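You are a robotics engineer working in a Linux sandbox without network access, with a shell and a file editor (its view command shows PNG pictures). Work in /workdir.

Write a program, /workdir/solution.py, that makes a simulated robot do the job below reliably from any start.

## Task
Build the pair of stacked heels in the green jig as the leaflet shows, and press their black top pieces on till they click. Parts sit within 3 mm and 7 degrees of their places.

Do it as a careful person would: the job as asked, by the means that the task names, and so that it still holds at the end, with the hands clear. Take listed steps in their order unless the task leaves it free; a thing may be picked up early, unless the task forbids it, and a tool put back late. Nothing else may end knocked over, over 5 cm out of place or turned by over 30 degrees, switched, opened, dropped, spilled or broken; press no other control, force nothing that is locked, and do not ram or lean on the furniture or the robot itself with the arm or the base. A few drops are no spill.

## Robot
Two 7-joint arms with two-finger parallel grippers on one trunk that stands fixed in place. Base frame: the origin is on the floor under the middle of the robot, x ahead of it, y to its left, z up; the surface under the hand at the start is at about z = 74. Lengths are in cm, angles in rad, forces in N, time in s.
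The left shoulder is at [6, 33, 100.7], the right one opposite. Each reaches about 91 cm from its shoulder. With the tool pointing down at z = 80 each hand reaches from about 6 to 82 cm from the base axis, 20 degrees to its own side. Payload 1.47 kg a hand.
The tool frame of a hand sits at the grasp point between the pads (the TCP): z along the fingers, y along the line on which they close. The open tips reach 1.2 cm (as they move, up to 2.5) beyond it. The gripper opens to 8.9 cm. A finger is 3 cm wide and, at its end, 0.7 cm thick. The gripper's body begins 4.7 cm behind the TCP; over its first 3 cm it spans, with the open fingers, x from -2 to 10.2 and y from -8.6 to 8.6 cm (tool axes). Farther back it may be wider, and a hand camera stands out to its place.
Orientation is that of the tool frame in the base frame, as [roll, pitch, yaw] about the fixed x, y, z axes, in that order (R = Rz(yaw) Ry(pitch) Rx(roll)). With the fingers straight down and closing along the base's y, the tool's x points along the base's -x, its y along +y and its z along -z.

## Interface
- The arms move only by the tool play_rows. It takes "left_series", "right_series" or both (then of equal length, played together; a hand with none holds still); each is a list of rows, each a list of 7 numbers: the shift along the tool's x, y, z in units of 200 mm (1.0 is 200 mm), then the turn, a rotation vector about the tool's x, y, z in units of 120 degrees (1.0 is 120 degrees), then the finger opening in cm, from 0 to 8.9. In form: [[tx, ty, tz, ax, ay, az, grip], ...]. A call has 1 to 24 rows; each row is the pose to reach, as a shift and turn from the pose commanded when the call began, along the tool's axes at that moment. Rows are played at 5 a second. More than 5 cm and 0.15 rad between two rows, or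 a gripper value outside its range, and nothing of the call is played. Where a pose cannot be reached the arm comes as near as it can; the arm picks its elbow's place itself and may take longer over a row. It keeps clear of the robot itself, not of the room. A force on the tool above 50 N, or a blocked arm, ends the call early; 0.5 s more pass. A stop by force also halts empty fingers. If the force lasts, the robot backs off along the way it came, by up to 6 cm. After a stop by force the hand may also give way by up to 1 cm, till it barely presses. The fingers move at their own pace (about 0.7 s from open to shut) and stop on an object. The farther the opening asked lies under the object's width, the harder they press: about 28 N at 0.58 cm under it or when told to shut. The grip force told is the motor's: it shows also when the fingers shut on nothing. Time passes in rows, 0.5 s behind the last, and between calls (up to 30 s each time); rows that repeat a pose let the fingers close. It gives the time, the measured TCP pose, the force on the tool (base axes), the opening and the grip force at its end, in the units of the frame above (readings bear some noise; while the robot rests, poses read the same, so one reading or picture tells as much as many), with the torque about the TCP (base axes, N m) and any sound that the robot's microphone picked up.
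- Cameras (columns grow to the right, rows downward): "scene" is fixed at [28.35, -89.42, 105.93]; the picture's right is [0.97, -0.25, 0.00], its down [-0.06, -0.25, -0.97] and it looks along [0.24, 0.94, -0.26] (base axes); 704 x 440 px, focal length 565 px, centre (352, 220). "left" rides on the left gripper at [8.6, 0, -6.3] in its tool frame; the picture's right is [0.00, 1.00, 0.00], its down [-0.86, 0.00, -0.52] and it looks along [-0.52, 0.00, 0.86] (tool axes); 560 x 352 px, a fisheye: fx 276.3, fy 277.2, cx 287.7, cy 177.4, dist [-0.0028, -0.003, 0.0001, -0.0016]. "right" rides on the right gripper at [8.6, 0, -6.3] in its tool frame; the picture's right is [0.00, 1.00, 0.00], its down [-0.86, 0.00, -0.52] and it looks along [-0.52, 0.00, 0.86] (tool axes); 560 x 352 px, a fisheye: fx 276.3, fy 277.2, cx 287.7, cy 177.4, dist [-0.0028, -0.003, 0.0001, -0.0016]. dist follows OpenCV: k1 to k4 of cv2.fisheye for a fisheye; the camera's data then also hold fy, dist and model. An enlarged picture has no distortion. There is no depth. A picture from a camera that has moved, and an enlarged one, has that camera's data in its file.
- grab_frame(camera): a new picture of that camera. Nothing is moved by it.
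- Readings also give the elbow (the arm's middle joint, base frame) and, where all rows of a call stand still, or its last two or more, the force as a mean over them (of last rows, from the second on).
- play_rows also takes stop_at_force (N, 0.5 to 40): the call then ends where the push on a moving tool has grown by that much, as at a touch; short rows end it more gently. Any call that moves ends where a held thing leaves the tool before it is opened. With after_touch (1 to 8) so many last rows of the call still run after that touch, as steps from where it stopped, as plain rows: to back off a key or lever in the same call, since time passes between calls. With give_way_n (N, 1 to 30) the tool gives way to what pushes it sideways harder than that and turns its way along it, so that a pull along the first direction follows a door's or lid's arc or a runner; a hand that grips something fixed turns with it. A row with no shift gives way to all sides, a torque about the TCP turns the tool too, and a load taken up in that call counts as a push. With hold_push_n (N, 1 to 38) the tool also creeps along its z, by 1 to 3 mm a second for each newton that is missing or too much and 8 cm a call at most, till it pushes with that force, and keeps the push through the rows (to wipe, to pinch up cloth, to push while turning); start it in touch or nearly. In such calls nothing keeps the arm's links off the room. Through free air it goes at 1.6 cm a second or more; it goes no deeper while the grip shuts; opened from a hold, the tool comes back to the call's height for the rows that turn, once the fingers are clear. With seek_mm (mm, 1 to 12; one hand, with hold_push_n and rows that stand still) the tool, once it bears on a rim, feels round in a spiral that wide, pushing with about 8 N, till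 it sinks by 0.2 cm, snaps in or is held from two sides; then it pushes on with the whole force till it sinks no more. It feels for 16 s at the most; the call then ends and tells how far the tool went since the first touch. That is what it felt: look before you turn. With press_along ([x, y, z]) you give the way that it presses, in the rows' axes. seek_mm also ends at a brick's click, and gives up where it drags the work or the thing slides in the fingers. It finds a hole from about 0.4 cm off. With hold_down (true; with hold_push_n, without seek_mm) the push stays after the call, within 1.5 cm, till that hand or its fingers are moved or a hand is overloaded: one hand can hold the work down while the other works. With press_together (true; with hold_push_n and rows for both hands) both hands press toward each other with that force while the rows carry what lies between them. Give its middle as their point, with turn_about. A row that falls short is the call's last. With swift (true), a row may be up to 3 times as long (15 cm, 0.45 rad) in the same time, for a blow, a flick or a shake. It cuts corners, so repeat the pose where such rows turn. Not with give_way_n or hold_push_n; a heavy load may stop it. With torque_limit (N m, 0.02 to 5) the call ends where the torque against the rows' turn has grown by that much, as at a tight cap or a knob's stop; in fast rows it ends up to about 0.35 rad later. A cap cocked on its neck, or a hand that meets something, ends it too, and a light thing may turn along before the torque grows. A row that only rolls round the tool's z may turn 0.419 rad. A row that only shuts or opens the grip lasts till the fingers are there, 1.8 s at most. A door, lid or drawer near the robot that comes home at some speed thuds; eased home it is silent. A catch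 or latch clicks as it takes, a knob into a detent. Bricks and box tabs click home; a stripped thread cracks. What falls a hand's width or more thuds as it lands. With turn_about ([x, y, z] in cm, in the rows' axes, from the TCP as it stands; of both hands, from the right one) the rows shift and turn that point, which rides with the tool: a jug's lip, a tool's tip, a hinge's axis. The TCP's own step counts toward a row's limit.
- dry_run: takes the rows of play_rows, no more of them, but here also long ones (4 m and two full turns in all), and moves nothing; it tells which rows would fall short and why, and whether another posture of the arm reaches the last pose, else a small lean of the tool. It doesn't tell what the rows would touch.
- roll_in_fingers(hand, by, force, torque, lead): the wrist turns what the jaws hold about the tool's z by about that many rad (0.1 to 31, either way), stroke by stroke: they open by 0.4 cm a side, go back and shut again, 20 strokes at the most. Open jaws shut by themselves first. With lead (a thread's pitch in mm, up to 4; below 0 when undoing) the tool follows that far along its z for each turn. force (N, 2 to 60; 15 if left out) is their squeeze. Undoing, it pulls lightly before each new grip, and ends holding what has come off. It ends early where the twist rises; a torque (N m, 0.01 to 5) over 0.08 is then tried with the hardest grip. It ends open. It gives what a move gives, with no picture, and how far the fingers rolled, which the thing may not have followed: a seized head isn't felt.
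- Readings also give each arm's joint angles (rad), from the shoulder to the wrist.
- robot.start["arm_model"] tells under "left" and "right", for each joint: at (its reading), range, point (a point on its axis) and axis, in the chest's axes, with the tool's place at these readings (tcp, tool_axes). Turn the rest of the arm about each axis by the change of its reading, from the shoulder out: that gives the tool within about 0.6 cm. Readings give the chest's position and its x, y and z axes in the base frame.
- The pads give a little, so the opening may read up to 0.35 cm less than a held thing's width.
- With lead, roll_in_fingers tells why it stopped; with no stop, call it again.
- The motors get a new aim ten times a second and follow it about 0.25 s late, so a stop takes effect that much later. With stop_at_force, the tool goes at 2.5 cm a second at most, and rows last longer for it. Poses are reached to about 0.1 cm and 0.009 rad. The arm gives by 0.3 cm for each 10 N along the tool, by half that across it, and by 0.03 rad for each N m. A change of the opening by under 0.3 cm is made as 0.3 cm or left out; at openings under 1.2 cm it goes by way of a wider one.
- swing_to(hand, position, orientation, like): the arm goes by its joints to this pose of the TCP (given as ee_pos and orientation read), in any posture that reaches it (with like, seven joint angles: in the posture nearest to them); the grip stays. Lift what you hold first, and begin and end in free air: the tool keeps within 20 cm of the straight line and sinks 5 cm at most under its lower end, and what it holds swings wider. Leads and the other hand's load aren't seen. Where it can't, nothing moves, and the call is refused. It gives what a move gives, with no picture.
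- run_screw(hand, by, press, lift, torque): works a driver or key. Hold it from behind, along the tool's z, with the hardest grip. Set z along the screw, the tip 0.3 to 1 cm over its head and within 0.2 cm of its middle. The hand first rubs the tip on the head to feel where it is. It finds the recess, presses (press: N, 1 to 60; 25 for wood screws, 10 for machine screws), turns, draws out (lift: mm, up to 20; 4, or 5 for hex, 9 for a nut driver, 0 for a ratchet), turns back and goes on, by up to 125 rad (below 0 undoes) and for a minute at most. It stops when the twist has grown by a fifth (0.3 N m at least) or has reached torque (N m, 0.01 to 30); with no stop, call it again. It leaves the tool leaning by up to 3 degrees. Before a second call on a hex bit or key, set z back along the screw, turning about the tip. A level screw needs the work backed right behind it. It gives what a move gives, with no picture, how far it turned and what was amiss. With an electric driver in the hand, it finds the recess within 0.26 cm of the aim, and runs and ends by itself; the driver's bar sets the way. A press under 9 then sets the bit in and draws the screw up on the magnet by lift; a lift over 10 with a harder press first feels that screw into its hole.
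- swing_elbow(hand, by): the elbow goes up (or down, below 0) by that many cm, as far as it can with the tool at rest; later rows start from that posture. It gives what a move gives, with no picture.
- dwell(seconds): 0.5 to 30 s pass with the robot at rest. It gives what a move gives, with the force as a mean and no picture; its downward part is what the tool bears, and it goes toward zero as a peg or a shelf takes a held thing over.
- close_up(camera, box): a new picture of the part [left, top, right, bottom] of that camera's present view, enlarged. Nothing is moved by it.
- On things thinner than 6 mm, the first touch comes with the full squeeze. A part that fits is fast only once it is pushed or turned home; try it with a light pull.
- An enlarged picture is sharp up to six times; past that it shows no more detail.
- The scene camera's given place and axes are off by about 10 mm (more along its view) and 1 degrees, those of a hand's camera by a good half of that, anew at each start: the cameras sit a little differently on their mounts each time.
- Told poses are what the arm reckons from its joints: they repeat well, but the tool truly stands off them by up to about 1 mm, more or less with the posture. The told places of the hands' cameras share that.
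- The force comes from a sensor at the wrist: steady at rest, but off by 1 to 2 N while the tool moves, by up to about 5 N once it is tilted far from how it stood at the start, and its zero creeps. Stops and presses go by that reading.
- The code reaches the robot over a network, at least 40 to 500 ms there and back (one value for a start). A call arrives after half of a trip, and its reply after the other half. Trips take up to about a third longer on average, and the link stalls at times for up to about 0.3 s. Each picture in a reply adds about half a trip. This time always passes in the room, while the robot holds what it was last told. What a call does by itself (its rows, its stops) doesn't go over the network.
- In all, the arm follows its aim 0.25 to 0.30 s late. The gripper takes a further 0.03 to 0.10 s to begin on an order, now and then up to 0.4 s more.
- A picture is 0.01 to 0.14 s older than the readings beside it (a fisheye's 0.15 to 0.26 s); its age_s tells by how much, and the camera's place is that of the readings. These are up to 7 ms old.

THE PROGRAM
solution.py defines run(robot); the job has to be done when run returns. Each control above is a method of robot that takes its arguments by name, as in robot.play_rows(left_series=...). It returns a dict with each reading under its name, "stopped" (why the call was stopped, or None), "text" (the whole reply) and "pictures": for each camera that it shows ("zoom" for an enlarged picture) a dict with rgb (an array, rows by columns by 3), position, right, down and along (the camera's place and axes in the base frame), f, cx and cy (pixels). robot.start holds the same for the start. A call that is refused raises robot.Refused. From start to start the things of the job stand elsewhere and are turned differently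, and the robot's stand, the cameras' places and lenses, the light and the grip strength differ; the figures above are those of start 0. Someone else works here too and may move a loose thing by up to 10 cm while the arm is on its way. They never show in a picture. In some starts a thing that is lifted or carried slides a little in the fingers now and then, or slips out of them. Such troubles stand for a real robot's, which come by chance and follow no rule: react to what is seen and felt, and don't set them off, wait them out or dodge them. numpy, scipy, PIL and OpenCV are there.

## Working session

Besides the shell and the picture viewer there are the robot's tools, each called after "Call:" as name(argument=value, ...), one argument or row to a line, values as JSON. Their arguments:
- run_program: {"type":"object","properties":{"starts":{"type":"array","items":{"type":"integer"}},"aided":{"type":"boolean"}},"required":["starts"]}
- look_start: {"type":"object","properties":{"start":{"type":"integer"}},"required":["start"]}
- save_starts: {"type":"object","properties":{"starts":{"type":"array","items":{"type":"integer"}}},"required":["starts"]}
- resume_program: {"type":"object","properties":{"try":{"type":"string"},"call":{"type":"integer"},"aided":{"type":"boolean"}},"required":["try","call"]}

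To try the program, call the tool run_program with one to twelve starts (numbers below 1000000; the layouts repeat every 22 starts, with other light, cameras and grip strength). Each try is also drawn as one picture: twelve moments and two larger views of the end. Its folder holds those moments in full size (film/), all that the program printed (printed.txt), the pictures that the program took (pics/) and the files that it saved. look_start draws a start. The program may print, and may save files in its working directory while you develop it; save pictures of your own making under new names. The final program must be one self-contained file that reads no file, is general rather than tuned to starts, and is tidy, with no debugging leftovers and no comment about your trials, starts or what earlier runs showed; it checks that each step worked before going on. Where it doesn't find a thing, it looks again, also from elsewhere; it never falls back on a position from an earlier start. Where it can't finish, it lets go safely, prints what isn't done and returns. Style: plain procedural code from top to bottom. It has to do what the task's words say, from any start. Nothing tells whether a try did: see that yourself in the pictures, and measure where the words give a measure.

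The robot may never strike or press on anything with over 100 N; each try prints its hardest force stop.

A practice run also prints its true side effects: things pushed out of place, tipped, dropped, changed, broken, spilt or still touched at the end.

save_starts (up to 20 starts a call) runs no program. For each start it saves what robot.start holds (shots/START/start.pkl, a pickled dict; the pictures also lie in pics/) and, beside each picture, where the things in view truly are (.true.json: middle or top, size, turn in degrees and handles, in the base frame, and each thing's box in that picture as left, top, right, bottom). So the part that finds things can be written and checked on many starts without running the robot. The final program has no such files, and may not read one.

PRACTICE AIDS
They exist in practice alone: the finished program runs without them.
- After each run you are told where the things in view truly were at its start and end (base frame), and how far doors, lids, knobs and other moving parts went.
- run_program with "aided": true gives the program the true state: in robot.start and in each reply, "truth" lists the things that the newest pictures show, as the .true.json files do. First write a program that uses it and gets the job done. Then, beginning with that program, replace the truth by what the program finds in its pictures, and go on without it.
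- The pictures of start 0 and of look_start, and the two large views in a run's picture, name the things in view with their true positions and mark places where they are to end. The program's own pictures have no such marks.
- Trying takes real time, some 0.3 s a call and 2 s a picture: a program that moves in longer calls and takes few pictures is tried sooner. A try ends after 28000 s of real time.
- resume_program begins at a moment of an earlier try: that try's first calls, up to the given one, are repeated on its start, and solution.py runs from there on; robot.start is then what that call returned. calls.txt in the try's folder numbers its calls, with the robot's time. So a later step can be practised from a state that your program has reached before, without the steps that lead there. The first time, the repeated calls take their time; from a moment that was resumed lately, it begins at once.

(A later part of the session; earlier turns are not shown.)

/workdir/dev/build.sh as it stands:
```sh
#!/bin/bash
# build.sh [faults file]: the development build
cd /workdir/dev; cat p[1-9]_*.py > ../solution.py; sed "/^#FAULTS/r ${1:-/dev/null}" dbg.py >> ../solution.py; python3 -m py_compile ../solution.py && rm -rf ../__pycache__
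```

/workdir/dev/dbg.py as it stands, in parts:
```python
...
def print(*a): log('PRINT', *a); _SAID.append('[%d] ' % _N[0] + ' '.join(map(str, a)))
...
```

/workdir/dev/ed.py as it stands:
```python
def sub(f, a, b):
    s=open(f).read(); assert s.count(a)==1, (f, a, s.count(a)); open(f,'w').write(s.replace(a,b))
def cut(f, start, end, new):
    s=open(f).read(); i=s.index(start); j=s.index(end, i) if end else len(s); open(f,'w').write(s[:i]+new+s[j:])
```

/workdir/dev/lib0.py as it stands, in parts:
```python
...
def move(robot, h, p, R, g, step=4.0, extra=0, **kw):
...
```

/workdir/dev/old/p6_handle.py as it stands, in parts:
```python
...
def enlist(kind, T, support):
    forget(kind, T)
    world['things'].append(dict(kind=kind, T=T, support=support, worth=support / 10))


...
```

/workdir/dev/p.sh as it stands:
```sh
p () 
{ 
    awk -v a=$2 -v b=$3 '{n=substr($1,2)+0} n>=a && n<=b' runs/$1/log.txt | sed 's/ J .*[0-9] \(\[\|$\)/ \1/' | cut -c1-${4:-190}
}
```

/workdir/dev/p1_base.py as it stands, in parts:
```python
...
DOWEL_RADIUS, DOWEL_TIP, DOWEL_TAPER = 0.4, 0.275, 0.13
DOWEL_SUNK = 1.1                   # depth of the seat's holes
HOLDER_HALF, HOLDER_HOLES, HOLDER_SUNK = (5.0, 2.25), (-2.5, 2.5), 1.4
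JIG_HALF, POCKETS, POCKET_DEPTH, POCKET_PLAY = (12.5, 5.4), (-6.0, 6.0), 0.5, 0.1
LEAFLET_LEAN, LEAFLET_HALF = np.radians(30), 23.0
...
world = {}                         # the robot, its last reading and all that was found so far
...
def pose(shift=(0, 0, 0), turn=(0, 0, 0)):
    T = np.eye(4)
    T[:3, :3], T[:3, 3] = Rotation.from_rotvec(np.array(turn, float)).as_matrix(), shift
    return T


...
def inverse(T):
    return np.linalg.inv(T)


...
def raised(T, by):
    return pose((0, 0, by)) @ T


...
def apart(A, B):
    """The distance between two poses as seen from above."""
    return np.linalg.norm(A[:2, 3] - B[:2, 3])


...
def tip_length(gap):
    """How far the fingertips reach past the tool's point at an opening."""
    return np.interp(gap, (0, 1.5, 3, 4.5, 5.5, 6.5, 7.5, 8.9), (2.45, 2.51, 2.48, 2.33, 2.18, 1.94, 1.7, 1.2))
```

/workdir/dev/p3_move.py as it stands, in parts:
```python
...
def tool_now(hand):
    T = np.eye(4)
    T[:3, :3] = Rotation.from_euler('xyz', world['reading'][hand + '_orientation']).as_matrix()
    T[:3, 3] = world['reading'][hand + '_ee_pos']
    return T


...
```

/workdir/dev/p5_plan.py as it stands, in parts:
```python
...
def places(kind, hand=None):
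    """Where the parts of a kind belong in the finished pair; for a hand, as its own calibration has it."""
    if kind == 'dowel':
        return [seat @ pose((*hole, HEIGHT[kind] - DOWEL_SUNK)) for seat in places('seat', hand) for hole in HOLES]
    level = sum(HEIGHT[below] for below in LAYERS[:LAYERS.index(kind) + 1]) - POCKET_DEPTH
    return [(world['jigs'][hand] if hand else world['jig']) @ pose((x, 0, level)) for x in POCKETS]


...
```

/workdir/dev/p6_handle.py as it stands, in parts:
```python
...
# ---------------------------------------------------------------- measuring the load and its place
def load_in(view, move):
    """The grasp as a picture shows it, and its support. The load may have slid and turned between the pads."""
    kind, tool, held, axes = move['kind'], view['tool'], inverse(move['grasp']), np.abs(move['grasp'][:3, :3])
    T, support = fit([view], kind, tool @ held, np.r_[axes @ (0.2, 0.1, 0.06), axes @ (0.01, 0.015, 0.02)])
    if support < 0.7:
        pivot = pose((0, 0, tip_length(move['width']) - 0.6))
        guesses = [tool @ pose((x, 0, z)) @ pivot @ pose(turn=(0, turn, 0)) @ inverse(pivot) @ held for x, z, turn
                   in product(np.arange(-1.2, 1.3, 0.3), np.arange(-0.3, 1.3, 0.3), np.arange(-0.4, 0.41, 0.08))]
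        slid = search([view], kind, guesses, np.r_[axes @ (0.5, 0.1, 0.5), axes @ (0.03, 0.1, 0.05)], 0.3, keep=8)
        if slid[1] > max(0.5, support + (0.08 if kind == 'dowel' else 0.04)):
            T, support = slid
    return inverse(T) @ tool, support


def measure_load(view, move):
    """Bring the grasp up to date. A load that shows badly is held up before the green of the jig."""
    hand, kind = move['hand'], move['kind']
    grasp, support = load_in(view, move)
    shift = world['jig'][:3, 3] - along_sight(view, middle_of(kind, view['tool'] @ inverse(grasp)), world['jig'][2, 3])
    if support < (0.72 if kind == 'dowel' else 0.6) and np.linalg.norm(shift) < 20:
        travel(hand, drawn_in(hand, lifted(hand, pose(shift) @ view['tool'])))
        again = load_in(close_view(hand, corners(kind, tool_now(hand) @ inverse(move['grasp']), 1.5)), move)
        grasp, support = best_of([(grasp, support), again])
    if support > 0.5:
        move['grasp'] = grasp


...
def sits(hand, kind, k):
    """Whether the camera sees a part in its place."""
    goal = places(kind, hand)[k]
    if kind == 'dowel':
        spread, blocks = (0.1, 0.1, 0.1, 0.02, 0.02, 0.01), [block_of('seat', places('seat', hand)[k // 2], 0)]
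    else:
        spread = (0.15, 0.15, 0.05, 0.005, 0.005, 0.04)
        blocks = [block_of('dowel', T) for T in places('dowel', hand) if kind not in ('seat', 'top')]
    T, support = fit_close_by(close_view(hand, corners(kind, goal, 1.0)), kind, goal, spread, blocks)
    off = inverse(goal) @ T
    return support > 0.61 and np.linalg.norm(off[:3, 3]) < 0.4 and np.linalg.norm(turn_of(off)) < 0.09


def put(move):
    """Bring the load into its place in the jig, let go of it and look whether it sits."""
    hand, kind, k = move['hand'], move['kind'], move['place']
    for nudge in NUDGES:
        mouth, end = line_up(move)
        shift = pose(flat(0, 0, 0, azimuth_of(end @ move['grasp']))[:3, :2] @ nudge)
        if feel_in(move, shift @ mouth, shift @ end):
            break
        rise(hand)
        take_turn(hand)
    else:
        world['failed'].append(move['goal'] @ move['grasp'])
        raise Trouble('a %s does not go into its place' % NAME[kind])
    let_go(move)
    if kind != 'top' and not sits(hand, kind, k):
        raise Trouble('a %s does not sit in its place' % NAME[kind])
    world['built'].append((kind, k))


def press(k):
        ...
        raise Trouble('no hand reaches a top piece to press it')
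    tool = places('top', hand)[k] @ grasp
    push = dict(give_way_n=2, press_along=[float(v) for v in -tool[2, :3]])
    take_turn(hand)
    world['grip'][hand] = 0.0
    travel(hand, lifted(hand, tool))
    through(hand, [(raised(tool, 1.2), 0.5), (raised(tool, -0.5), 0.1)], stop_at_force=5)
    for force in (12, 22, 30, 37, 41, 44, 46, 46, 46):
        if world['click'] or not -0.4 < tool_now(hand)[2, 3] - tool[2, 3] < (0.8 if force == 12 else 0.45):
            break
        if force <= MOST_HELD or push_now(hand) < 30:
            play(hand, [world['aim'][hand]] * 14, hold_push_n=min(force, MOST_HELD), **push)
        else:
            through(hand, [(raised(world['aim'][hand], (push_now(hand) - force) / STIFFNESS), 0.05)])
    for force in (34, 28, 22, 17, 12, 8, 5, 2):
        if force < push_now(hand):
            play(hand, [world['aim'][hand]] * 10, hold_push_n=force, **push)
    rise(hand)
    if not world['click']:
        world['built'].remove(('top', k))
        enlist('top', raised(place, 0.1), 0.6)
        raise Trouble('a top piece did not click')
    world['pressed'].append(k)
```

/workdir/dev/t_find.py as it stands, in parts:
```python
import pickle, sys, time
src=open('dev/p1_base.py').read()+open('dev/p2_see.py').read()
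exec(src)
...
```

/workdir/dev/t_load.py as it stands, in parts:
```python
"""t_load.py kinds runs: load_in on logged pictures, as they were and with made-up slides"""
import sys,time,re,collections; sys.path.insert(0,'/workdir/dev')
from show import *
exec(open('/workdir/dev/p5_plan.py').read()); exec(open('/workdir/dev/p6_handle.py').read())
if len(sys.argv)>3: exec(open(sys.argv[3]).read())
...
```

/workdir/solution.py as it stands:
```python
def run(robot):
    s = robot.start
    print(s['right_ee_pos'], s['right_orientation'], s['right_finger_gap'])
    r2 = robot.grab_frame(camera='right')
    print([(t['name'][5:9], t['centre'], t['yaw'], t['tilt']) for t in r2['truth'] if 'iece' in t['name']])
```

```bash
cd /workdir/dev; python3 - <<'EOF'
import sys; sys.path.insert(0,'/workdir/dev')
from ed import *
cut('p6_handle.py','def load_in(view, move):','def measure_load(view, move):','''def load_in(view, move):
    """The grasp as a picture shows it, and its support. The load may have slid and turned between the pads.

    Its top edge can be mistaken for its foot, so the more a fit has turned, the more support it needs."""
    kind, tool, held, axes = move['kind'], view['tool'], inverse(move['grasp']), np.abs(move['grasp'][:3, :3])
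    spread = np.r_[axes @ (0.2, 0.1, 0.06), axes @ (0.01, 0.015, 0.02)]
    T, support = fit([view], kind, tool @ held, spread)
    if support < 0.7:
        merit, pivot = support + 0.04, pose((0, 0, tip_length(move['width']) - 0.6))
        for x, z, turn in product(np.arange(-1.2, 1.3, 0.3), (0, 0.25, 0.5), np.arange(-0.3, 0.31, 0.06)):
            slide = pose((x, 0, z)) @ pivot @ pose(turn=(0, turn, 0)) @ inverse(pivot)
            slid, doubt = fit([view], kind, tool @ slide @ held, spread, 0.2), 0.7 * abs(turn) + 0.2 * z
            if slid[1] - doubt > merit:
                (T, support), merit = slid, slid[1] - doubt
    return inverse(T) @ tool, support


''')
sub('p6_handle.py','''    goal = places(kind, hand)[k]
    if kind == 'dowel':
        spread, blocks''','''    goal = raised(places(kind, hand)[k], UNPRESSED if kind == 'top' else 0)
    if kind == 'dowel':
        spread, blocks''')
sub('p6_handle.py',"    if kind != 'top' and not sits(hand, kind, k):","    if not sits(hand, kind, k):")
sub('p6_handle.py',"        enlist('top', raised(place, 0.1), 0.6)","        enlist('top', raised(place, UNPRESSED), 0.6)")
sub('p6_handle.py','''        if world['click'] or not -0.4 < tool_now(hand)[2, 3] - tool[2, 3] < (0.8 if force == 12 else 0.45):
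            break
''','''        height, drift = tool_now(hand)[2, 3] - tool[2, 3], apart(tool_now(hand), tool)
        if world['click'] or drift > 0.5 or not -0.4 < height < (0.8 if force == 12 else 0.45):
            break
''')
sub('p1_base.py',"DOWEL_SUNK = 1.1                   # depth of the seat's holes\n","DOWEL_SUNK = 1.1                   # depth of the seat's holes\nUNPRESSED = 0.15                   # how far above its place a top piece rests before it clicks\n")
EOF
sed -n '/^def load_in/,/^def measure_place/p' p6_handle.py
cd /workdir; source dev/p.sh; p 022_start72 326 360 150
```

```text
def load_in(view, move):
    """The grasp as a picture shows it, and its support. The load may have slid and turned between the pads.

    Its top edge can be mistaken for its foot, so the more a fit has turned, the more support it needs."""
    kind, tool, held, axes = move['kind'], view['tool'], inverse(move['grasp']), np.abs(move['grasp'][:3, :3])
    spread = np.r_[axes @ (0.2, 0.1, 0.06), axes @ (0.01, 0.015, 0.02)]
    T, support = fit([view], kind, tool @ held, spread)
    if support < 0.7:
        merit, pivot = support + 0.04, pose((0, 0, tip_length(move['width']) - 0.6))
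        for x, z, turn in product(np.arange(-1.2, 1.3, 0.3), (0, 0.25, 0.5), np.arange(-0.3, 0.31, 0.06)):
            slide = pose((x, 0, z)) @ pivot @ pose(turn=(0, turn, 0)) @ inverse(pivot)
            slid, doubt = fit([view], kind, tool @ slide @ held, spread, 0.2), 0.7 * abs(turn) + 0.2 * z
            if slid[1] - doubt > merit:
                (T, support), merit = slid, slid[1] - doubt
    return inverse(T) @ tool, support


def measure_load(view, move):
    """Bring the grasp up to date. A load that shows badly is held up before the green of the jig."""
    hand, kind = move['hand'], move['kind']
    grasp, support = load_in(view, move)
    shift = world['jig'][:3, 3] - along_sight(view, middle_of(kind, view['tool'] @ inverse(grasp)), world['jig'][2, 3])
    if support < (0.72 if kind == 'dowel' else 0.6) and np.linalg.norm(shift) < 20:
        travel(hand, drawn_in(hand, lifted(hand, pose(shift) @ view['tool'])))
        again = load_in(close_view(hand, corners(kind, tool_now(hand) @ inverse(move['grasp']), 1.5)), move)
        grasp, support = best_of([(grasp, support), again])
    if support > 0.5:
        move['grasp'] = grasp


def measure_place(view, move):
[326 765]   . play_ l 2  [65.98, 0.88, 82.23] F [0.1, 0.1, 0.4] gap 5.08 
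[327 766]   . play_ l 4 stop=4 [65.99, 0.89, 82.23] F [-0.6, 0.3, 0.7] gap 5.08 ['stopped in row 4 (left hand): ']
[327 767] feel top True [ 0.06 -0.01  0.3 ]
[328 767]   . play_ l 3  [65.99, 0.89, 82.23] F [0.3, 0.0, 0.0] gap 6.72 
[329 769]   . play_ l 7  [66.01, 0.86, 87.2] F [-0.1, 0.1, 0.5] gap 6.72 
[329 771] ===== press 0
[330 771]   . play_ l 24  [65.8, 0.83, 84.45] F [0.5, 0.0, 0.2] gap 0.0 
[331 777]   . play_ l 6  [65.77, 0.87, 83.91] F [0.1, -0.2, -0.2] gap 0.0 
[332 778]   . play_ l 20 stop=5 [65.77, 0.79, 83.11] F [-0.2, 0.1, 1.0] gap 0.0 ['stopped in row 16 (left hand):']
[333 782]   . play_ l 14 hold=12 give=2 [65.81, 0.82, 83.08] F [-0.6, 0.8, 12.0] gap 0.0 
[334 786]   . play_ l 14 hold=22 give=2 [65.76, 0.86, 82.96] F [-1.2, 0.1, 22.3] gap 0.0 ['heard: snap']
[335 789]   . play_ l 14 hold=30 give=2 [65.78, 0.83, 82.95] F [-0.8, 0.6, 30.1] gap 0.0 
[336 793]   . play_ l 14 hold=37 give=2 [65.76, 0.85, 82.94] F [-0.1, -0.2, 36.7] gap 0.0 
[337 796]   . play_ l 4  [65.76, 0.84, 82.94] F [-1.4, 0.7, 39.4] gap 0.0 
[338 798]   . play_ l 5  [65.77, 0.84, 82.94] F [-2.3, 1.0, 40.9] gap 0.0 
[339 799]   . play_ l 5  [65.77, 0.84, 82.94] F [-4.0, 2.0, 43.6] gap 0.0 
[340 801]   . play_ l 3  [65.77, 0.84, 82.93] F [-4.7, 2.4, 45.0] gap 0.0 
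[341 802]   . play_ l 2  [65.79, 0.86, 82.99] F [-0.9, 0.1, 2.0] gap 0.0 ['stops so far: 1', 'stopped in row 2 (left hand): the arm was blocked; the c
[342 803]   . play_ l 7  [65.9, 0.84, 87.93] F [0.2, -0.2, -0.2] gap 0.0 ['stops so far: 1']
[343 805]   . play_ l 20  [57.97, 50.02, 97.95] F [0.1, -0.3, 0.1] gap 0.0 ['stops so far: 1']
[343 810] PRINT Both heels are built and their top pieces have clicked on.
[343 810] real time 1218.7759969234467
```

```bash
cd /workdir; dev/build.sh; wc -l solution.py
```

```text
1776 solution.py
```

Call:
run_program(
  starts=[73,74,75,76,77,88],
  aided=true,
)

```text
start 73: the program ran to its end; ended at 681 s after 284 calls; force stops 0; side effects: none; picture: runs/028_start73/film.png
truly, at the start (base frame, cm): heel seat middle [73.7, -0.9, 74.7], turned -97.0 degrees; heel dowel middle [63.8, 12.3, 76.9], turned -80.0 degrees; heel dowel middle [64.7, 7.4, 76.9], turned -80.0 degrees; heel lift middle [53.9, 25.0, 74.5], turned 17.0 degrees; heel lift middle [45.3, 12.0, 74.5], turned 25.0 degrees; heel lift middle [47.9, -12.7, 74.5], turned 163.0 degrees; heel seat middle [59.8, -32.0, 74.7], turned 140.0 degrees; heel dowel middle [77.1, -22.2, 76.9], turned -93.0 degrees; heel dowel middle [76.8, -27.2, 76.9], turned -93.0 degrees; heel lift middle [53.5, -43.5, 74.5], turned -49.0 degrees; heel lift middle [44.4, -21.4, 74.5], turned 141.0 degrees; heel lift middle [74.4, -14.0, 74.5], turned 136.0 degrees; top piece middle [63.9, 33.0, 74.5], turned -165.0 degrees; top piece middle [60.7, -53.8, 74.5], turned -160.0 degrees; dowel holder middle [64.2, 9.8, 75.0], turned -80.0 degrees; dowel holder middle [77.0, -24.7, 75.0], turned -93.0 degrees
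truly, at the end (base frame, cm): heel seat middle [61.1, -16.0, 75.7], turned -90.0 degrees; heel dowel middle [60.7, -3.0, 77.7], turned -89.0 degrees; heel dowel middle [60.7, -5.2, 77.7], turned 23.0 degrees; heel lift middle [61.1, -4.1, 77.0], turned -90.0 degrees; heel lift middle [61.0, -4.1, 78.0], turned -90.0 degrees; heel lift middle [60.9, -16.1, 79.0], turned -88.0 degrees; heel seat middle [61.1, -4.1, 75.7], turned -90.0 degrees; heel lift middle [61.0, -16.0, 77.0], turned -89.0 degrees; heel lift middle [61.0, -16.0, 78.0], turned -89.0 degrees; heel lift middle [60.9, -4.1, 79.0], turned -90.0 degrees; top piece middle [60.8, -4.1, 80.1], turned -90.0 degrees; top piece middle [60.8, -16.0, 80.1], turned -89.0 degrees; dowel holder middle [77.0, -24.7, 75.0], turned -93.0 degrees
[284] Both heels are built and their top pieces have clicked on. | injected 0

start 74: the program ran to its end; ended at 806 s after 323 calls; force stops 0; side effects: none; picture: runs/028_start74/film.png
truly, at the start (base frame, cm): heel seat middle [47.4, -18.0, 74.7], turned 39.0 degrees; heel dowel middle [65.3, 21.6, 76.9], turned -72.0 degrees; heel dowel middle [66.9, 16.8, 76.9], turned -72.0 degrees; heel lift middle [44.8, 6.4, 74.5], turned 100.0 degrees; heel lift middle [67.7, 8.1, 74.5], turned -160.0 degrees; heel lift middle [43.8, -8.3, 74.5], turned -33.0 degrees; heel seat middle [54.9, -7.8, 74.7], turned 15.0 degrees; heel dowel middle [63.8, -32.7, 76.9], turned -64.0 degrees; heel dowel middle [66.0, -37.2, 76.9], turned -64.0 degrees; heel lift middle [53.7, -32.4, 74.5], turned -81.0 degrees; heel lift middle [85.3, -16.8, 74.5], turned 117.0 degrees; heel lift middle [73.8, -47.8, 74.5], turned 12.0 degrees; top piece middle [62.2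, 33.9, 74.5], turned 126.0 degrees; top piece middle [91.7, -33.9, 74.5], turned 141.0 degrees; dowel holder middle [64.9, -34.9, 75.0], turned -64.0 degrees; dowel holder middle [66.1, 19.2, 75.0], turned -72.0 degrees
truly, at the end (base frame, cm): heel seat middle [66.1, -4.1, 75.7], turned -90.0 degrees; heel lift middle [66.1, -16.1, 77.0], turned -90.0 degrees; heel lift middle [66.0, -4.1, 78.0], turned -89.0 degrees; heel lift middle [66.0, -4.1, 79.0], turned -89.0 degrees; heel seat middle [66.1, -16.1, 75.7], turned -90.0 degrees; heel lift middle [66.1, -4.0, 77.0], turned -90.0 degrees; heel lift middle [66.0, -16.1, 78.0], turned -90.0 degrees; heel lift middle [65.9, -16.1, 79.0], turned -90.0 degrees; top piece middle [65.8, -4.1, 80.1], turned -89.0 degrees; top piece middle [65.8, -16.1, 80.1], turned -92.0 degrees; dowel holder middle [64.9, -35.1, 75.0], turned -64.0 degrees; dowel holder middle [66.1, 19.1, 75.0], turned -72.0 degrees
[215] Trouble: the fingers did not get hold of a tan lift.
[218] Trouble: a tan lift is not where it was.
[323] Both heels are built and their top pieces have clicked on. | injected 0

start 75: the program ran to its end; ended at 719 s after 303 calls; force stops 0; side effects: none; picture: runs/028_start75/film.png
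truly, at the start (base frame, cm): heel seat middle [56.2, 8.7, 74.7], turned 83.0 degrees; heel dowel middle [67.6, 20.1, 76.9], turned -117.0 degrees; heel dowel middle [65.3, 15.7, 76.9], turned -117.0 degrees; heel lift middle [47.8, 32.4, 74.5], turned -59.0 degrees; heel lift middle [72.6, -8.2, 74.5], turned 165.0 degrees; heel lift middle [45.8, 9.3, 74.5], turned -11.0 degrees; heel seat middle [73.2, -30.3, 74.7], turned -17.0 degrees; heel dowel middle [81.2, -31.3, 76.9], turned -89.0 degrees; heel dowel middle [81.3, -36.3, 76.9], turned -89.0 degrees; heel lift middle [45.1, -21.6, 74.5], turned -13.0 degrees; heel lift middle [69.5, -44.7, 74.5], turned 153.0 degrees; heel lift middle [37.8, -43.9, 74.5], turned -110.0 degrees; top piece middle [42.6, -7.1, 74.5], turned 34.0 degrees; top piece middle [53.5, -31.5, 74.5], turned -173.0 degrees; dowel holder middle [66.4, 17.9, 75.0], turned -117.0 degrees
truly, at the end (base frame, cm): heel seat middle [61.1, -16.1, 75.7], turned -90.0 degrees; heel lift middle [61.1, -4.1, 77.0], turned -90.0 degrees; heel lift middle [61.0, -16.0, 78.0], turned -90.0 degrees; heel lift middle [60.9, -4.1, 79.0], turned -90.0 degrees; heel seat middle [61.1, -4.1, 75.7], turned -90.0 degrees; heel lift middle [61.0, -16.1, 77.0], turned -90.0 degrees; heel lift middle [61.0, -4.1, 78.0], turned -90.0 degrees; heel lift middle [60.9, -16.0, 79.0], turned -91.0 degrees; top piece middle [60.8, -16.1, 80.1], turned -91.0 degrees; top piece middle [60.8, -4.1, 80.1], turned -91.0 degrees; dowel holder middle [81.2, -33.8, 75.0], turned -89.0 degrees; dowel holder middle [66.4, 17.9, 75.0], turned -117.0 degrees
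[127] Trouble: a dowel slipped out of the fingers.
[184] Trouble: a tan lift slipped out of the fingers.
[303] Both heels are built and their top pieces have clicked on. | injected 0

start 76: the program ran to its end; ended at 802 s after 293 calls; force stops 0; side effects: none; picture: runs/028_start76/film.png
truly, at the start (base frame, cm): heel seat middle [56.1, 26.5, 74.7], turned 110.0 degrees; heel dowel middle [74.2, 24.6, 76.9], turned -127.0 degrees; heel dowel middle [71.2, 20.6, 76.9], turned -127.0 degrees; heel lift middle [39.7, 36.4, 74.5], turned -103.0 degrees; heel lift middle [37.6, 6.4, 74.5], turned 169.0 degrees; heel lift middle [55.6, 46.2, 74.5], turned 99.0 degrees; heel seat middle [44.9, -7.3, 74.7], turned -27.0 degrees; heel dowel middle [66.8, -18.1, 76.9], turned -78.0 degrees; heel dowel middle [67.8, -22.9, 76.9], turned -78.0 degrees; heel lift middle [55.0, -22.0, 74.5], turned -66.0 degrees; heel lift middle [74.6, -3.8, 74.5], turned 155.0 degrees; heel lift middle [69.9, -32.6, 74.5], turned -91.0 degrees; top piece middle [43.8, 23.2, 74.5], turned 174.0 degrees; top piece middle [76.8, -21.1, 74.5], turned -111.0 degrees
truly, at the end (base frame, cm): heel seat middle [61.2, 6.1, 75.7], turned -88.0 degrees; heel lift middle [61.1, -6.1, 77.0], turned -90.0 degrees; heel lift middle [61.0, -6.1, 78.0], turned -90.0 degrees; heel lift middle [61.0, -6.1, 79.0], turned -90.0 degrees; heel seat middle [61.1, -6.1, 75.7], turned -90.0 degrees; heel lift middle [61.2, 6.1, 77.0], turned -90.0 degrees; heel lift middle [61.1, 6.1, 78.0], turned -89.0 degrees; heel lift middle [61.0, 6.1, 79.0], turned -89.0 degrees; top piece middle [60.8, -6.1, 80.1], turned -90.0 degrees; top piece middle [60.9, 6.1, 80.1], turned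 -91.0 degrees; dowel holder middle [67.3, -20.5, 75.0], turned -78.0 degrees; dowel holder middle [72.7, 22.6, 75.0], turned -127.0 degrees
[189] Trouble: something now lies in the way to a tan lift.
[293] Both heels are built and their top pieces have clicked on. | injected 0

start 77: the program ran to its end; ended at 781 s after 282 calls; force stops 0; side effects: none; picture: runs/028_start77/film.png
truly, at the start (base frame, cm): heel seat middle [72.0, 21.0, 74.7], turned -101.0 degrees; heel dowel middle [60.6, 9.8, 76.9], turned -84.0 degrees; heel dowel middle [61.1, 4.8, 76.9], turned -84.0 degrees; heel lift middle [73.0, 3.7, 74.5], turned 155.0 degrees; heel lift middle [48.4, 7.2, 74.5], turned -150.0 degrees; heel lift middle [42.4, -11.9, 74.5], turned 72.0 degrees; heel seat middle [33.2, -24.5, 74.7], turned 55.0 degrees; heel dowel middle [74.4, -36.7, 76.9], turned -122.0 degrees; heel dowel middle [71.8, -40.9, 76.9], turned -122.0 degrees; heel lift middle [47.2, -21.1, 74.5], turned 112.0 degrees; heel lift middle [37.5, -44.3, 74.5], turned 162.0 degrees; heel lift middle [63.7, -51.5, 74.5], turned 36.0 degrees; top piece middle [47.2, 30.8, 74.5], turned 124.0 degrees; top piece middle [46.0, -35.2, 74.5], turned 103.0 degrees; dowel holder middle [60.8, 7.3, 75.0], turned -84.0 degrees
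truly, at the end (base frame, cm): heel seat middle [61.1, -9.1, 75.7], turned -90.0 degrees; heel lift middle [61.1, -9.1, 77.0], turned -90.0 degrees; heel lift middle [61.0, -9.1, 78.0], turned -89.0 degrees; heel lift middle [60.9, -9.1, 79.0], turned -89.0 degrees; heel seat middle [61.1, -21.1, 75.7], turned -90.0 degrees; heel lift middle [61.1, -21.1, 77.0], turned -89.0 degrees; heel lift middle [61.0, -21.2, 78.0], turned -90.0 degrees; heel lift middle [61.0, -21.1, 79.0], turned -88.0 degrees; top piece middle [60.8, -9.1, 80.1], turned -89.0 degrees; top piece middle [60.8, -21.1, 80.1], turned -89.0 degrees; dowel holder middle [73.0, -38.8, 75.0], turned -122.0 degrees; leaflet middle [90.6, -26.8, 87.3], turned -94.0 degrees
[282] Both heels are built and their top pieces have clicked on. | injected 0

start 88: the program ran to its end; ended at 883 s after 327 calls; force stops 0; side effects: none; picture: runs/028_start88/film.png
truly, at the start (base frame, cm): heel seat middle [77.3, 2.4, 74.7], turned -59.0 degrees; heel dowel middle [71.9, 25.6, 76.9], turned -61.0 degrees; heel dowel middle [74.3, 21.2, 76.9], turned -61.0 degrees; heel lift middle [35.1, 12.8, 74.5], turned 114.0 degrees; heel lift middle [39.7, 29.0, 74.5], turned 135.0 degrees; heel lift middle [39.7, 3.1, 74.5], turned -145.0 degrees; heel seat middle [49.0, -31.6, 74.7], turned -109.0 degrees; heel dowel middle [62.2, -22.0, 76.9], turned -57.0 degrees; heel dowel middle [65.0, -26.1, 76.9], turned -57.0 degrees; heel lift middle [42.0, -15.3, 74.5], turned 136.0 degrees; heel lift middle [64.8, -38.1, 74.5], turned -131.0 degrees; heel lift middle [49.3, -43.2, 74.5], turned -79.0 degrees; top piece middle [48.7, 45.1, 74.5], turned 101.0 degrees; top piece middle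 [78.8, -23.6, 74.5], turned 53.0 degrees; dowel holder middle [63.6, -24.1, 75.0], turned -57.0 degrees; dowel holder middle [73.1, 23.4, 75.0], turned -61.0 degrees
truly, at the end (base frame, cm): heel seat middle [61.1, -6.1, 75.7], turned -90.0 degrees; heel lift middle [61.1, 6.1, 77.0], turned -90.0 degrees; heel lift middle [61.1, 6.1, 78.0], turned -90.0 degrees; heel lift middle [60.9, 6.1, 79.0], turned -90.0 degrees; heel seat middle [61.2, 6.1, 75.7], turned -90.0 degrees; heel lift middle [61.1, -6.1, 77.0], turned -90.0 degrees; heel lift middle [61.0, -6.1, 78.0], turned -91.0 degrees; heel lift middle [60.9, -6.1, 79.0], turned -92.0 degrees; top piece middle [60.8, 6.1, 80.1], turned -89.0 degrees; top piece middle [60.8, -6.1, 80.1], turned -90.0 degrees; dowel holder middle [63.6, -24.0, 75.0], turned -57.0 degrees; dowel holder middle [73.1, 23.5, 75.0], turned -61.0 degrees
[58] Trouble: a seat slipped out of the fingers.
[99] Trouble: a dowel is not where it was.
[290] Trouble: a top piece slipped out of the fingers.
[327] Both heels are built and their top pieces have clicked on. | injected 0
```

```bash
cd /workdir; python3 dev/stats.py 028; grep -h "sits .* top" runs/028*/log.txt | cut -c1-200
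```

```text
028_start73 maxF 3 3:swing 14:swing 245:snap@30.1 275:snap@29.9
028_start74 maxF 3 3:swing 63:swing 283:snap@36.5 314:snap@30.2
028_start75 maxF 3 3:swing 50:swing 268:snap@30.7 296:snap@21.4
028_start76 maxF 3 22:swing 77:swing 254:snap@28.9 283:snap@36.6
028_start77 maxF 4 3:swing 244:snap@21.4 268:swing 273:snap@30.1
028_start88 maxF 4 3:swing 50:swing 273:snap@29.1 317:snap@36.9
again brown        n= 12 med 0.80  worst 0.72@028/88:180 0.75@028/74:166 0.76@028/77:139
again dowel        n=  1 med 0.87  worst 0.87@028/75:136
again holder       n= 25 med 0.88  worst 0.78@028/74:122 0.79@028/77:94 0.82@028/77:125
again red          n= 12 med 0.82  worst 0.78@028/88:227 0.79@028/75:238 0.79@028/77:198
again seat         n= 13 med 0.93  worst 0.90@028/73:53 0.90@028/76:64 0.90@028/88:85
again tan          n= 17 med 0.87  worst 0.06@028/74:218 0.82@028/88:196 0.85@028/74:211
again top          n= 14 med 0.84  worst 0.77@028/77:254 0.81@028/88:256 0.82@028/75:279
load brown         n= 12 med 0.80  worst 0.74@028/77:159 0.75@028/88:185 0.76@028/88:169
load dowel         n= 24 med 0.83  worst 0.69@028/76:103 0.72@028/88:106 0.75@028/75:86
load red           n= 12 med 0.81  worst 0.79@028/73:204 0.79@028/76:228 0.79@028/88:231
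load seat          n= 12 med 0.87  worst 0.85@028/74:99 0.85@028/88:89 0.86@028/74:85
load tan           n= 12 med 0.80  worst 0.77@028/75:212 0.78@028/77:188 0.78@028/88:200
load top           n= 12 med 0.73  worst 0.65@028/88:303 0.68@028/76:269 0.70@028/76:242
place brown        n= 12 med 0.78  worst 0.72@028/74:200 0.72@028/88:200 0.73@028/76:179
place pocket       n= 12 med 0.79  worst 0.69@028/88:89 0.74@028/74:99 0.77@028/74:85
place red          n= 12 med 0.82  worst 0.68@028/88:303 0.75@028/75:284 0.78@028/74:301
place seat         n= 36 med 0.90  worst 0.77@028/75:154 0.79@028/75:86 0.80@028/73:142
place tan          n= 12 med 0.83  worst 0.78@028/74:241 0.80@028/75:242 0.80@028/77:218
sits True brown    n= 12 med 0.82  worst 0.78@028/88:176 0.79@028/76:154 0.79@028/77:151
sits True dowel    n= 24 med 0.87  worst 0.85@028/76:139 0.85@028/88:160 0.86@028/74:162
sits True red      n= 12 med 0.83  worst 0.77@028/77:225 0.80@028/75:234 0.81@028/76:220
sits True seat     n= 12 med 0.81  worst 0.76@028/88:95 0.77@028/75:78 0.77@028/77:77
sits True tan      n= 12 med 0.85  worst 0.84@028/74:233 0.84@028/75:219 0.84@028/76:186
sits True top      n= 12 med 0.80  worst 0.73@028/74:308 0.74@028/75:263 0.77@028/77:240
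[240 560] sits True top 0.78 (61.29 -16.07 80.63 | -0.0 0.0 -90.1) seat[61.3, -16.0, 75.7] y-91.0 t0 lift[61.2, -16.0, 77.0] y-91.0 t0 lift[61.1, -16.0, 78.0] y-91.0 t0 lift[61.1, -16.0, 79.0] y-90.0 
[269 632] sits True top 0.80 (61.25 -4.10 80.73 | -0.0 -0.0 -89.7) seat[61.3, -4.0, 75.7] y-90.0 t0 lift[61.2, -4.1, 77.0] y-90.0 t0 lift[61.2, -4.0, 78.0] y-90.0 t0 lift[61.1, -4.0, 79.0] y-90.0 t0 i
[277 676] sits True top 0.78 (66.27 -15.99 80.64 | -0.0 -0.0 -91.0) seat[66.3, -15.9, 75.7] y-90.0 t0 lift[66.2, -15.9, 77.0] y-90.0 t0 dowe[65.9, -17.0, 77.7] y1.0 t0 lift[66.1, -16.0, 78.0] y-90.0 t
[308 756] sits True top 0.73 (66.21 -4.14 80.71 | -0.0 -0.1 -89.5) seat[66.3, -4.0, 75.7] y-90.0 t0 lift[66.3, -4.0, 77.0] y-90.0 t0 lift[66.2, -4.0, 78.0] y-89.0 t0 lift[66.1, -4.0, 79.0] y-89.0 t0 i
[263 612] sits True top 0.74 (61.35 -4.00 80.66 | 0.0 -0.0 -90.3) seat[61.3, -4.0, 75.7] y-90.0 t0 lift[61.3, -3.9, 77.0] y-89.0 t0 lift[61.2, -3.9, 78.0] y-90.0 t0 lift[61.0, -3.9, 79.0] y-89.0 t0 ie
[291 680] sits True top 0.89 (61.33 -16.06 80.68 | 0.0 -0.0 -89.9) seat[61.3, -16.0, 75.7] y-89.0 t0 lift[61.1, -16.0, 77.0] y-89.0 t0 lift[61.1, -15.9, 78.0] y-90.0 t0 lift[61.0, -15.9, 79.0] y-90.0 
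[249 666] sits True top 0.80 (61.28 -5.89 80.70 | -0.0 -0.0 -90.2) seat[61.3, -6.0, 75.7] y-90.0 t0 lift[61.3, -6.0, 77.0] y-90.0 t0 lift[61.2, -6.0, 78.0] y-90.0 t0 lift[61.2, -6.0, 79.0] y-90.0 t0 i
[276 741] sits True top 0.79 (61.16 6.19 80.67 | 0.0 -0.0 -89.7) seat[61.3, 6.1, 75.7] y-88.0 t0 lift[61.2, 6.1, 77.0] y-89.0 t0 lift[61.1, 6.1, 78.0] y-88.0 t0 lift[61.0, 6.1, 79.0] y-88.0 t0 iece[61
[240 646] sits True top 0.77 (61.15 -21.18 80.68 | -0.1 -0.1 -89.8) seat[61.3, -21.1, 75.7] y-91.0 t0 lift[61.2, -21.1, 77.0] y-89.0 t0 lift[61.1, -21.2, 78.0] y-90.0 t0 lift[61.1, -21.1, 79.0] y-89.0
[266 723] sits True top 0.89 (61.17 -9.11 80.69 | 0.0 -0.1 -89.9) seat[61.3, -9.0, 75.7] y-91.0 t0 lift[61.2, -9.1, 77.0] y-90.0 t0 lift[61.1, -9.0, 78.0] y-90.0 t0 lift[61.0, -9.0, 79.0] y-90.0 t0 ie
[268 714] sits True top 0.83 (61.43 6.05 80.70 | -0.0 -0.0 -89.3) seat[61.3, 6.0, 75.7] y-91.0 t0 lift[61.2, 6.1, 77.0] y-91.0 t0 lift[61.2, 6.1, 78.0] y-91.0 t0 lift[61.1, 6.1, 79.0] y-90.0 t0 iece[6
[310 827] sits True top 0.85 (61.41 -5.95 80.70 | 0.0 -0.0 -90.5) seat[61.3, -6.0, 75.7] y-90.0 t0 lift[61.3, -6.0, 77.0] y-91.0 t0 lift[61.2, -5.9, 78.0] y-91.0 t0 lift[61.1, -5.9, 79.0] y-92.0 t0 ie
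```

View /workdir/runs/028_start88/film.png

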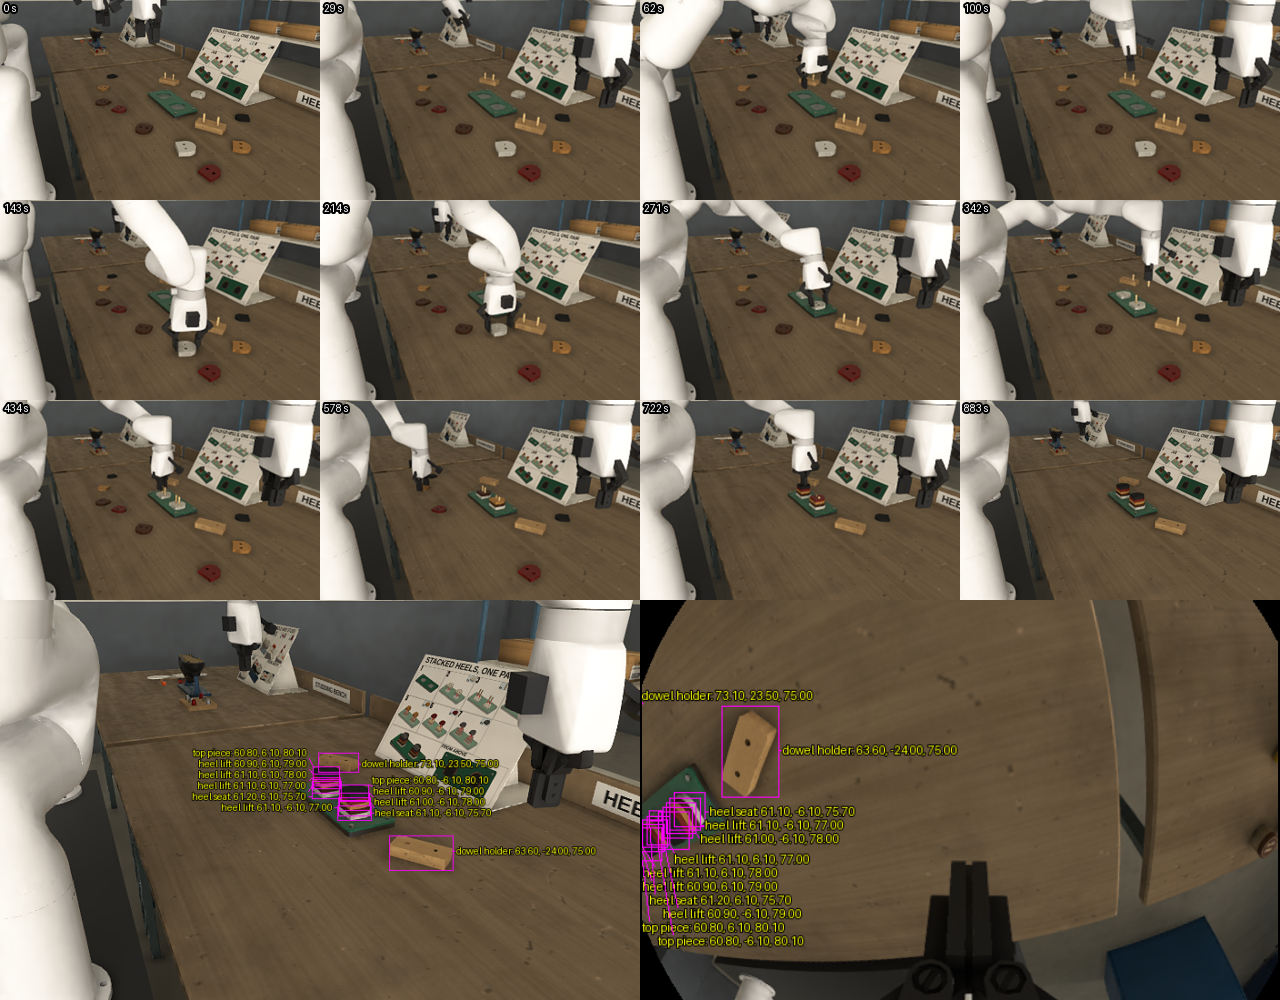

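```bash
cd /workdir; source dev/p.sh; p 028_start88 95 108 260; echo; p 028_start76 186 196 260; echo; p 028_start74 208 226 220
```

```text
[95 275] sits True seat 0.76 (61.38 -5.95 76.51 | -0.1 0.0 -90.0) seat[61.3, -6.0, 75.7] y-90.0 t0
[95 275] ===== dowel right 2 0.6 (63.14 -23.17 79.28 | -0.4 -0.1 11.3) (60.86 -4.86 80.00 | 0.0 0.0 22.0) (-0.40 0.00 0.68 | 180.0 0.0 0.0)
[96 275]   . play_ l 23  [57.99, 50.03, 97.87] F [-0.1, 0.0, -0.3] gap 7.27 
[97 282]   . play_ r 14  [62.78, -23.22, 84.01] F [-0.4, 0.1, 0.1] gap 2.03 
[99 286] again holder 0.86 (63.68 -23.98 76.03 | 0.1 -0.0 123.4)  hol[63.6, -24.1, 75.0] y-57.0 t0 dowe[62.2, -22.0, 76.9] y-57.0 t0
[99 286] PRINT Trouble: a dowel is not where it was.
[99 286] ===== dowel right 2 0.6 (62.31 -21.90 79.20 | 0.0 0.0 11.4) (60.86 -4.86 80.00 | 0.0 0.0 22.0) (-0.40 0.00 0.68 | 180.0 0.0 0.0)
[100 286]   . play_ r 4  [61.91, -21.98, 83.96] F [-0.4, 0.2, 0.2] gap 2.03 
[102 290] again holder 0.87 (63.68 -23.99 76.02 | 0.1 -0.0 123.4) dowe[62.2, -22.0, 76.9] y-57.0 t0
[103 290]   . play_ r 15 stop=5 [61.98, -21.97, 79.84] F [-0.6, 0.1, 0.2] gap 2.03 
[104 295]   . play_ r 3  [61.97, -21.96, 79.85] F [-0.6, 0.2, 0.3] gap 0.79 
[105 297]   . play_ r 15  [55.86, -6.87, 86.75] F [-0.4, 0.3, 0.4] gap 0.79 
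[106 301] load (-0.11 0.03 0.01 | -0.3 0.0 -0.0) dowel 0.72 (56.11 -6.74 86.08 | -0.3 0.2 22.1) dowe[56.1, -6.8, 83.8] y-46.0 t0
[106 301] place seat 0.82 (60.99 -4.84 80.00 | 0.0 0.0 22.0) (60.99 -4.84 80.00 | 0.0 0.0 22.0) cal [60.86 -4.87]
[107 301]   . play_ r 22 stop=5 [60.76, -5.05, 82.22] F [-0.5, 0.4, 0.2] gap 0.79 
[108 306]   . play_ r 10 stop=3.5 [60.69, -5.02, 81.29] F [-0.3, 0.4, 0.0] gap 0.79 

[186 503] sits True tan 0.84 (61.18 -5.86 78.48 | 0.0 0.1 -89.5) seat[61.3, -6.1, 75.7] y-89.0 t0 lift[61.3, -6.1, 77.0] y-89.0 t0 lift[61.2, -6.0, 78.0] y-89.0 t0
[186 503] ===== tan right 0 2.2 (74.47 -3.73 74.99 | -0.2 -0.0 154.9) (61.24 6.11 78.53 | 0.0 0.0 -89.9) (-0.02 -0.10 1.62 | 180.0 -10.0 180.0)
[187 503]   . play_ r 20  [74.56, -3.67, 83.52] F [0.2, -0.4, -0.6] gap 7.0 
[189 509] again tan 0.89 (74.52 -3.76 74.98 | -0.1 -0.0 155.1) lift[74.6, -3.8, 74.5] y155.0 t0
[189 509] PRINT Trouble: something now lies in the way to a tan lift.
[189 509] ===== tan right 0 2.6 (74.52 -3.76 75.00 | 0.0 0.0 155.1) (61.24 6.11 78.53 | 0.0 0.0 -89.9) (-0.02 -0.10 1.78 | 180.0 -20.0 180.0)
[190 509]   . play_ r 5  [74.53, -3.75, 83.65] F [0.2, -0.5, -0.5] gap 7.0 
[192 513] again tan 0.89 (74.53 -3.77 74.98 | -0.2 0.1 154.9) lift[74.6, -3.8, 74.5] y155.0 t0
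[193 513]   . play_ r 21 stop=5 [74.64, -3.69, 76.76] F [0.2, -0.5, -0.6] gap 7.0 
[194 520]   . play_ r 3  [74.63, -3.69, 76.75] F [0.3, -0.6, -0.5] gap 5.4 
[195 521]   . play_ r 24  [61.97, 0.85, 84.33] F [0.3, -0.6, -1.0] gap 5.4 
[196 527]   . play_ r 3  [61.12, 1.1, 84.26] F [0.4, -0.4, -0.8] gap 5.4 

[208 516]   . play_ r 19  [57.97, -50.0, 98.03] F [-0.3, 0.2, -0.2] gap 6.99 
[209 521]   . play_ l 19  [67.69, 7.88, 83.39] F [-0.3, 0.8, 0.4] gap 6.77 
[211 526] again tan 0.85 (67.70 7.90 74.98 | 0.1 0.1 -159.8) lift[67.7, 8.1, 74.5] y-160.0 t0
[212 526]   . play_ l 21 stop=5 [67.75, 7.91, 76.48] F [0.1, 1.1, 0.4] gap 6.77 
[213 532]   . play_ l 3  [67.71, 7.88, 76.45] F [-0.1, 0.9, 0.3] gap 4.37 
[214 533]   . play_ l 3  [67.71, 7.88, 76.44] F [-0.1, 0.9, 0.3] gap 6.77 
[215 534]   . play_ l 8  [67.76, 7.94, 83.38] F [0.0, 0.8, 0.3] gap 6.77 
[215 537] PRINT Trouble: the fingers did not get hold of a tan lift.
[215 537] ===== tan left 0 1.7 (67.70 7.90 75.00 | 0.0 0.0 -159.8) (66.16 -4.12 78.50 | 0.0 0.0 -90.1) (0.00 -0.10 1.40 | 180.0 0.0 180.0)
[216 537]   . play_ l 17  [67.72, 8.01, 83.3] F [0.0, 1.0, 0.3] gap 7.07 
[218 541] again tan 0.06 (67.74 7.75 75.05 | 0.0 -0.0 -156.9) 
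[218 541] PRINT Trouble: a tan lift is not where it was.
[218 541] ===== tan right 0 2.9 (75.67 5.00 75.01 | 0.2 0.0 -162.2) (66.16 -4.12 78.50 | 0.0 0.0 -90.1) (-0.02 -0.10 1.78 | 180.0 -20.0 180.0)
[219 541]   . play_ l 19  [58.07, 50.01, 98.12] F [-0.1, 1.0, 0.6] gap 7.07 
[220 546]   . play_ r 23  [75.6, 5.13, 83.67] F [-0.3, 0.0, -0.1] gap 6.99 
[222 552] again tan 0.87 (75.76 5.01 75.00 | -0.2 0.3 -162.0) lift[75.7, 5.2, 74.5] y-162.0 t0
[223 552]   . play_ r 21 stop=5 [75.73, 5.13, 76.75] F [-0.3, 0.3, -0.3] gap 6.99 
[224 558]   . play_ r 3  [75.66, 5.1, 76.76] F [-0.3, 0.2, -0.3] gap 5.4 
[225 559]   . play_ r 21  [66.07, -9.02, 84.33] F [0.0, 0.1, -0.6] gap 5.4 
[226 564] load (0.06 -0.00 0.01 | 0.1 0.5 -0.1) tan 0.82 (66.16 -9.09 82.57 | -0.3 0.6 -90.2) lift[66.1, -9.0, 82.1] y-90.0 t0
[226 564] place brown 0.84 tip 0.52 tip 0.83 (66.30 -4.16 78.48 | 0.0 0.0 -89.8) (66.22 -4.13 78.48 | 0.0 0.0 -89.9) cal [66.19 -4.12]
```

```bash
cd /workdir; ls runs/002_start0/pics runs/003_start0/pics 2>/dev/null | head -40; ls pics | head; ls shots | head -20
```

```text
runs/002_start0/pics:
001_zoom.png
002_zoom.png
003_zoom.png
004_zoom.png
007_zoom.png
0
1
10
11
2
3
4
5
6
7
8
9
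```

```bash
cd /workdir; python3 - <<'EOF'
import cv2,glob,numpy as np
ims=[cv2.imread(f) for f in sorted(glob.glob('runs/002_start0/pics/*.png'))]
print([i.shape for i in ims])
ims=[cv2.resize(i,(int(i.shape[1]*500/i.shape[0]),500)) for i in ims]
w=max(i.shape[1] for i in ims); W=np.zeros((1000,3*w,3),np.uint8)
for k,i in enumerate(ims): W[k//3*500:k//3*500+500,k%3*w:k%3*w+i.shape[1]]=i
cv2.imwrite('/tmp/a.png',W)
EOF
```

```text
[(440, 704, 3), (440, 704, 3), (440, 704, 3), (440, 704, 3), (560, 560, 3)]
```

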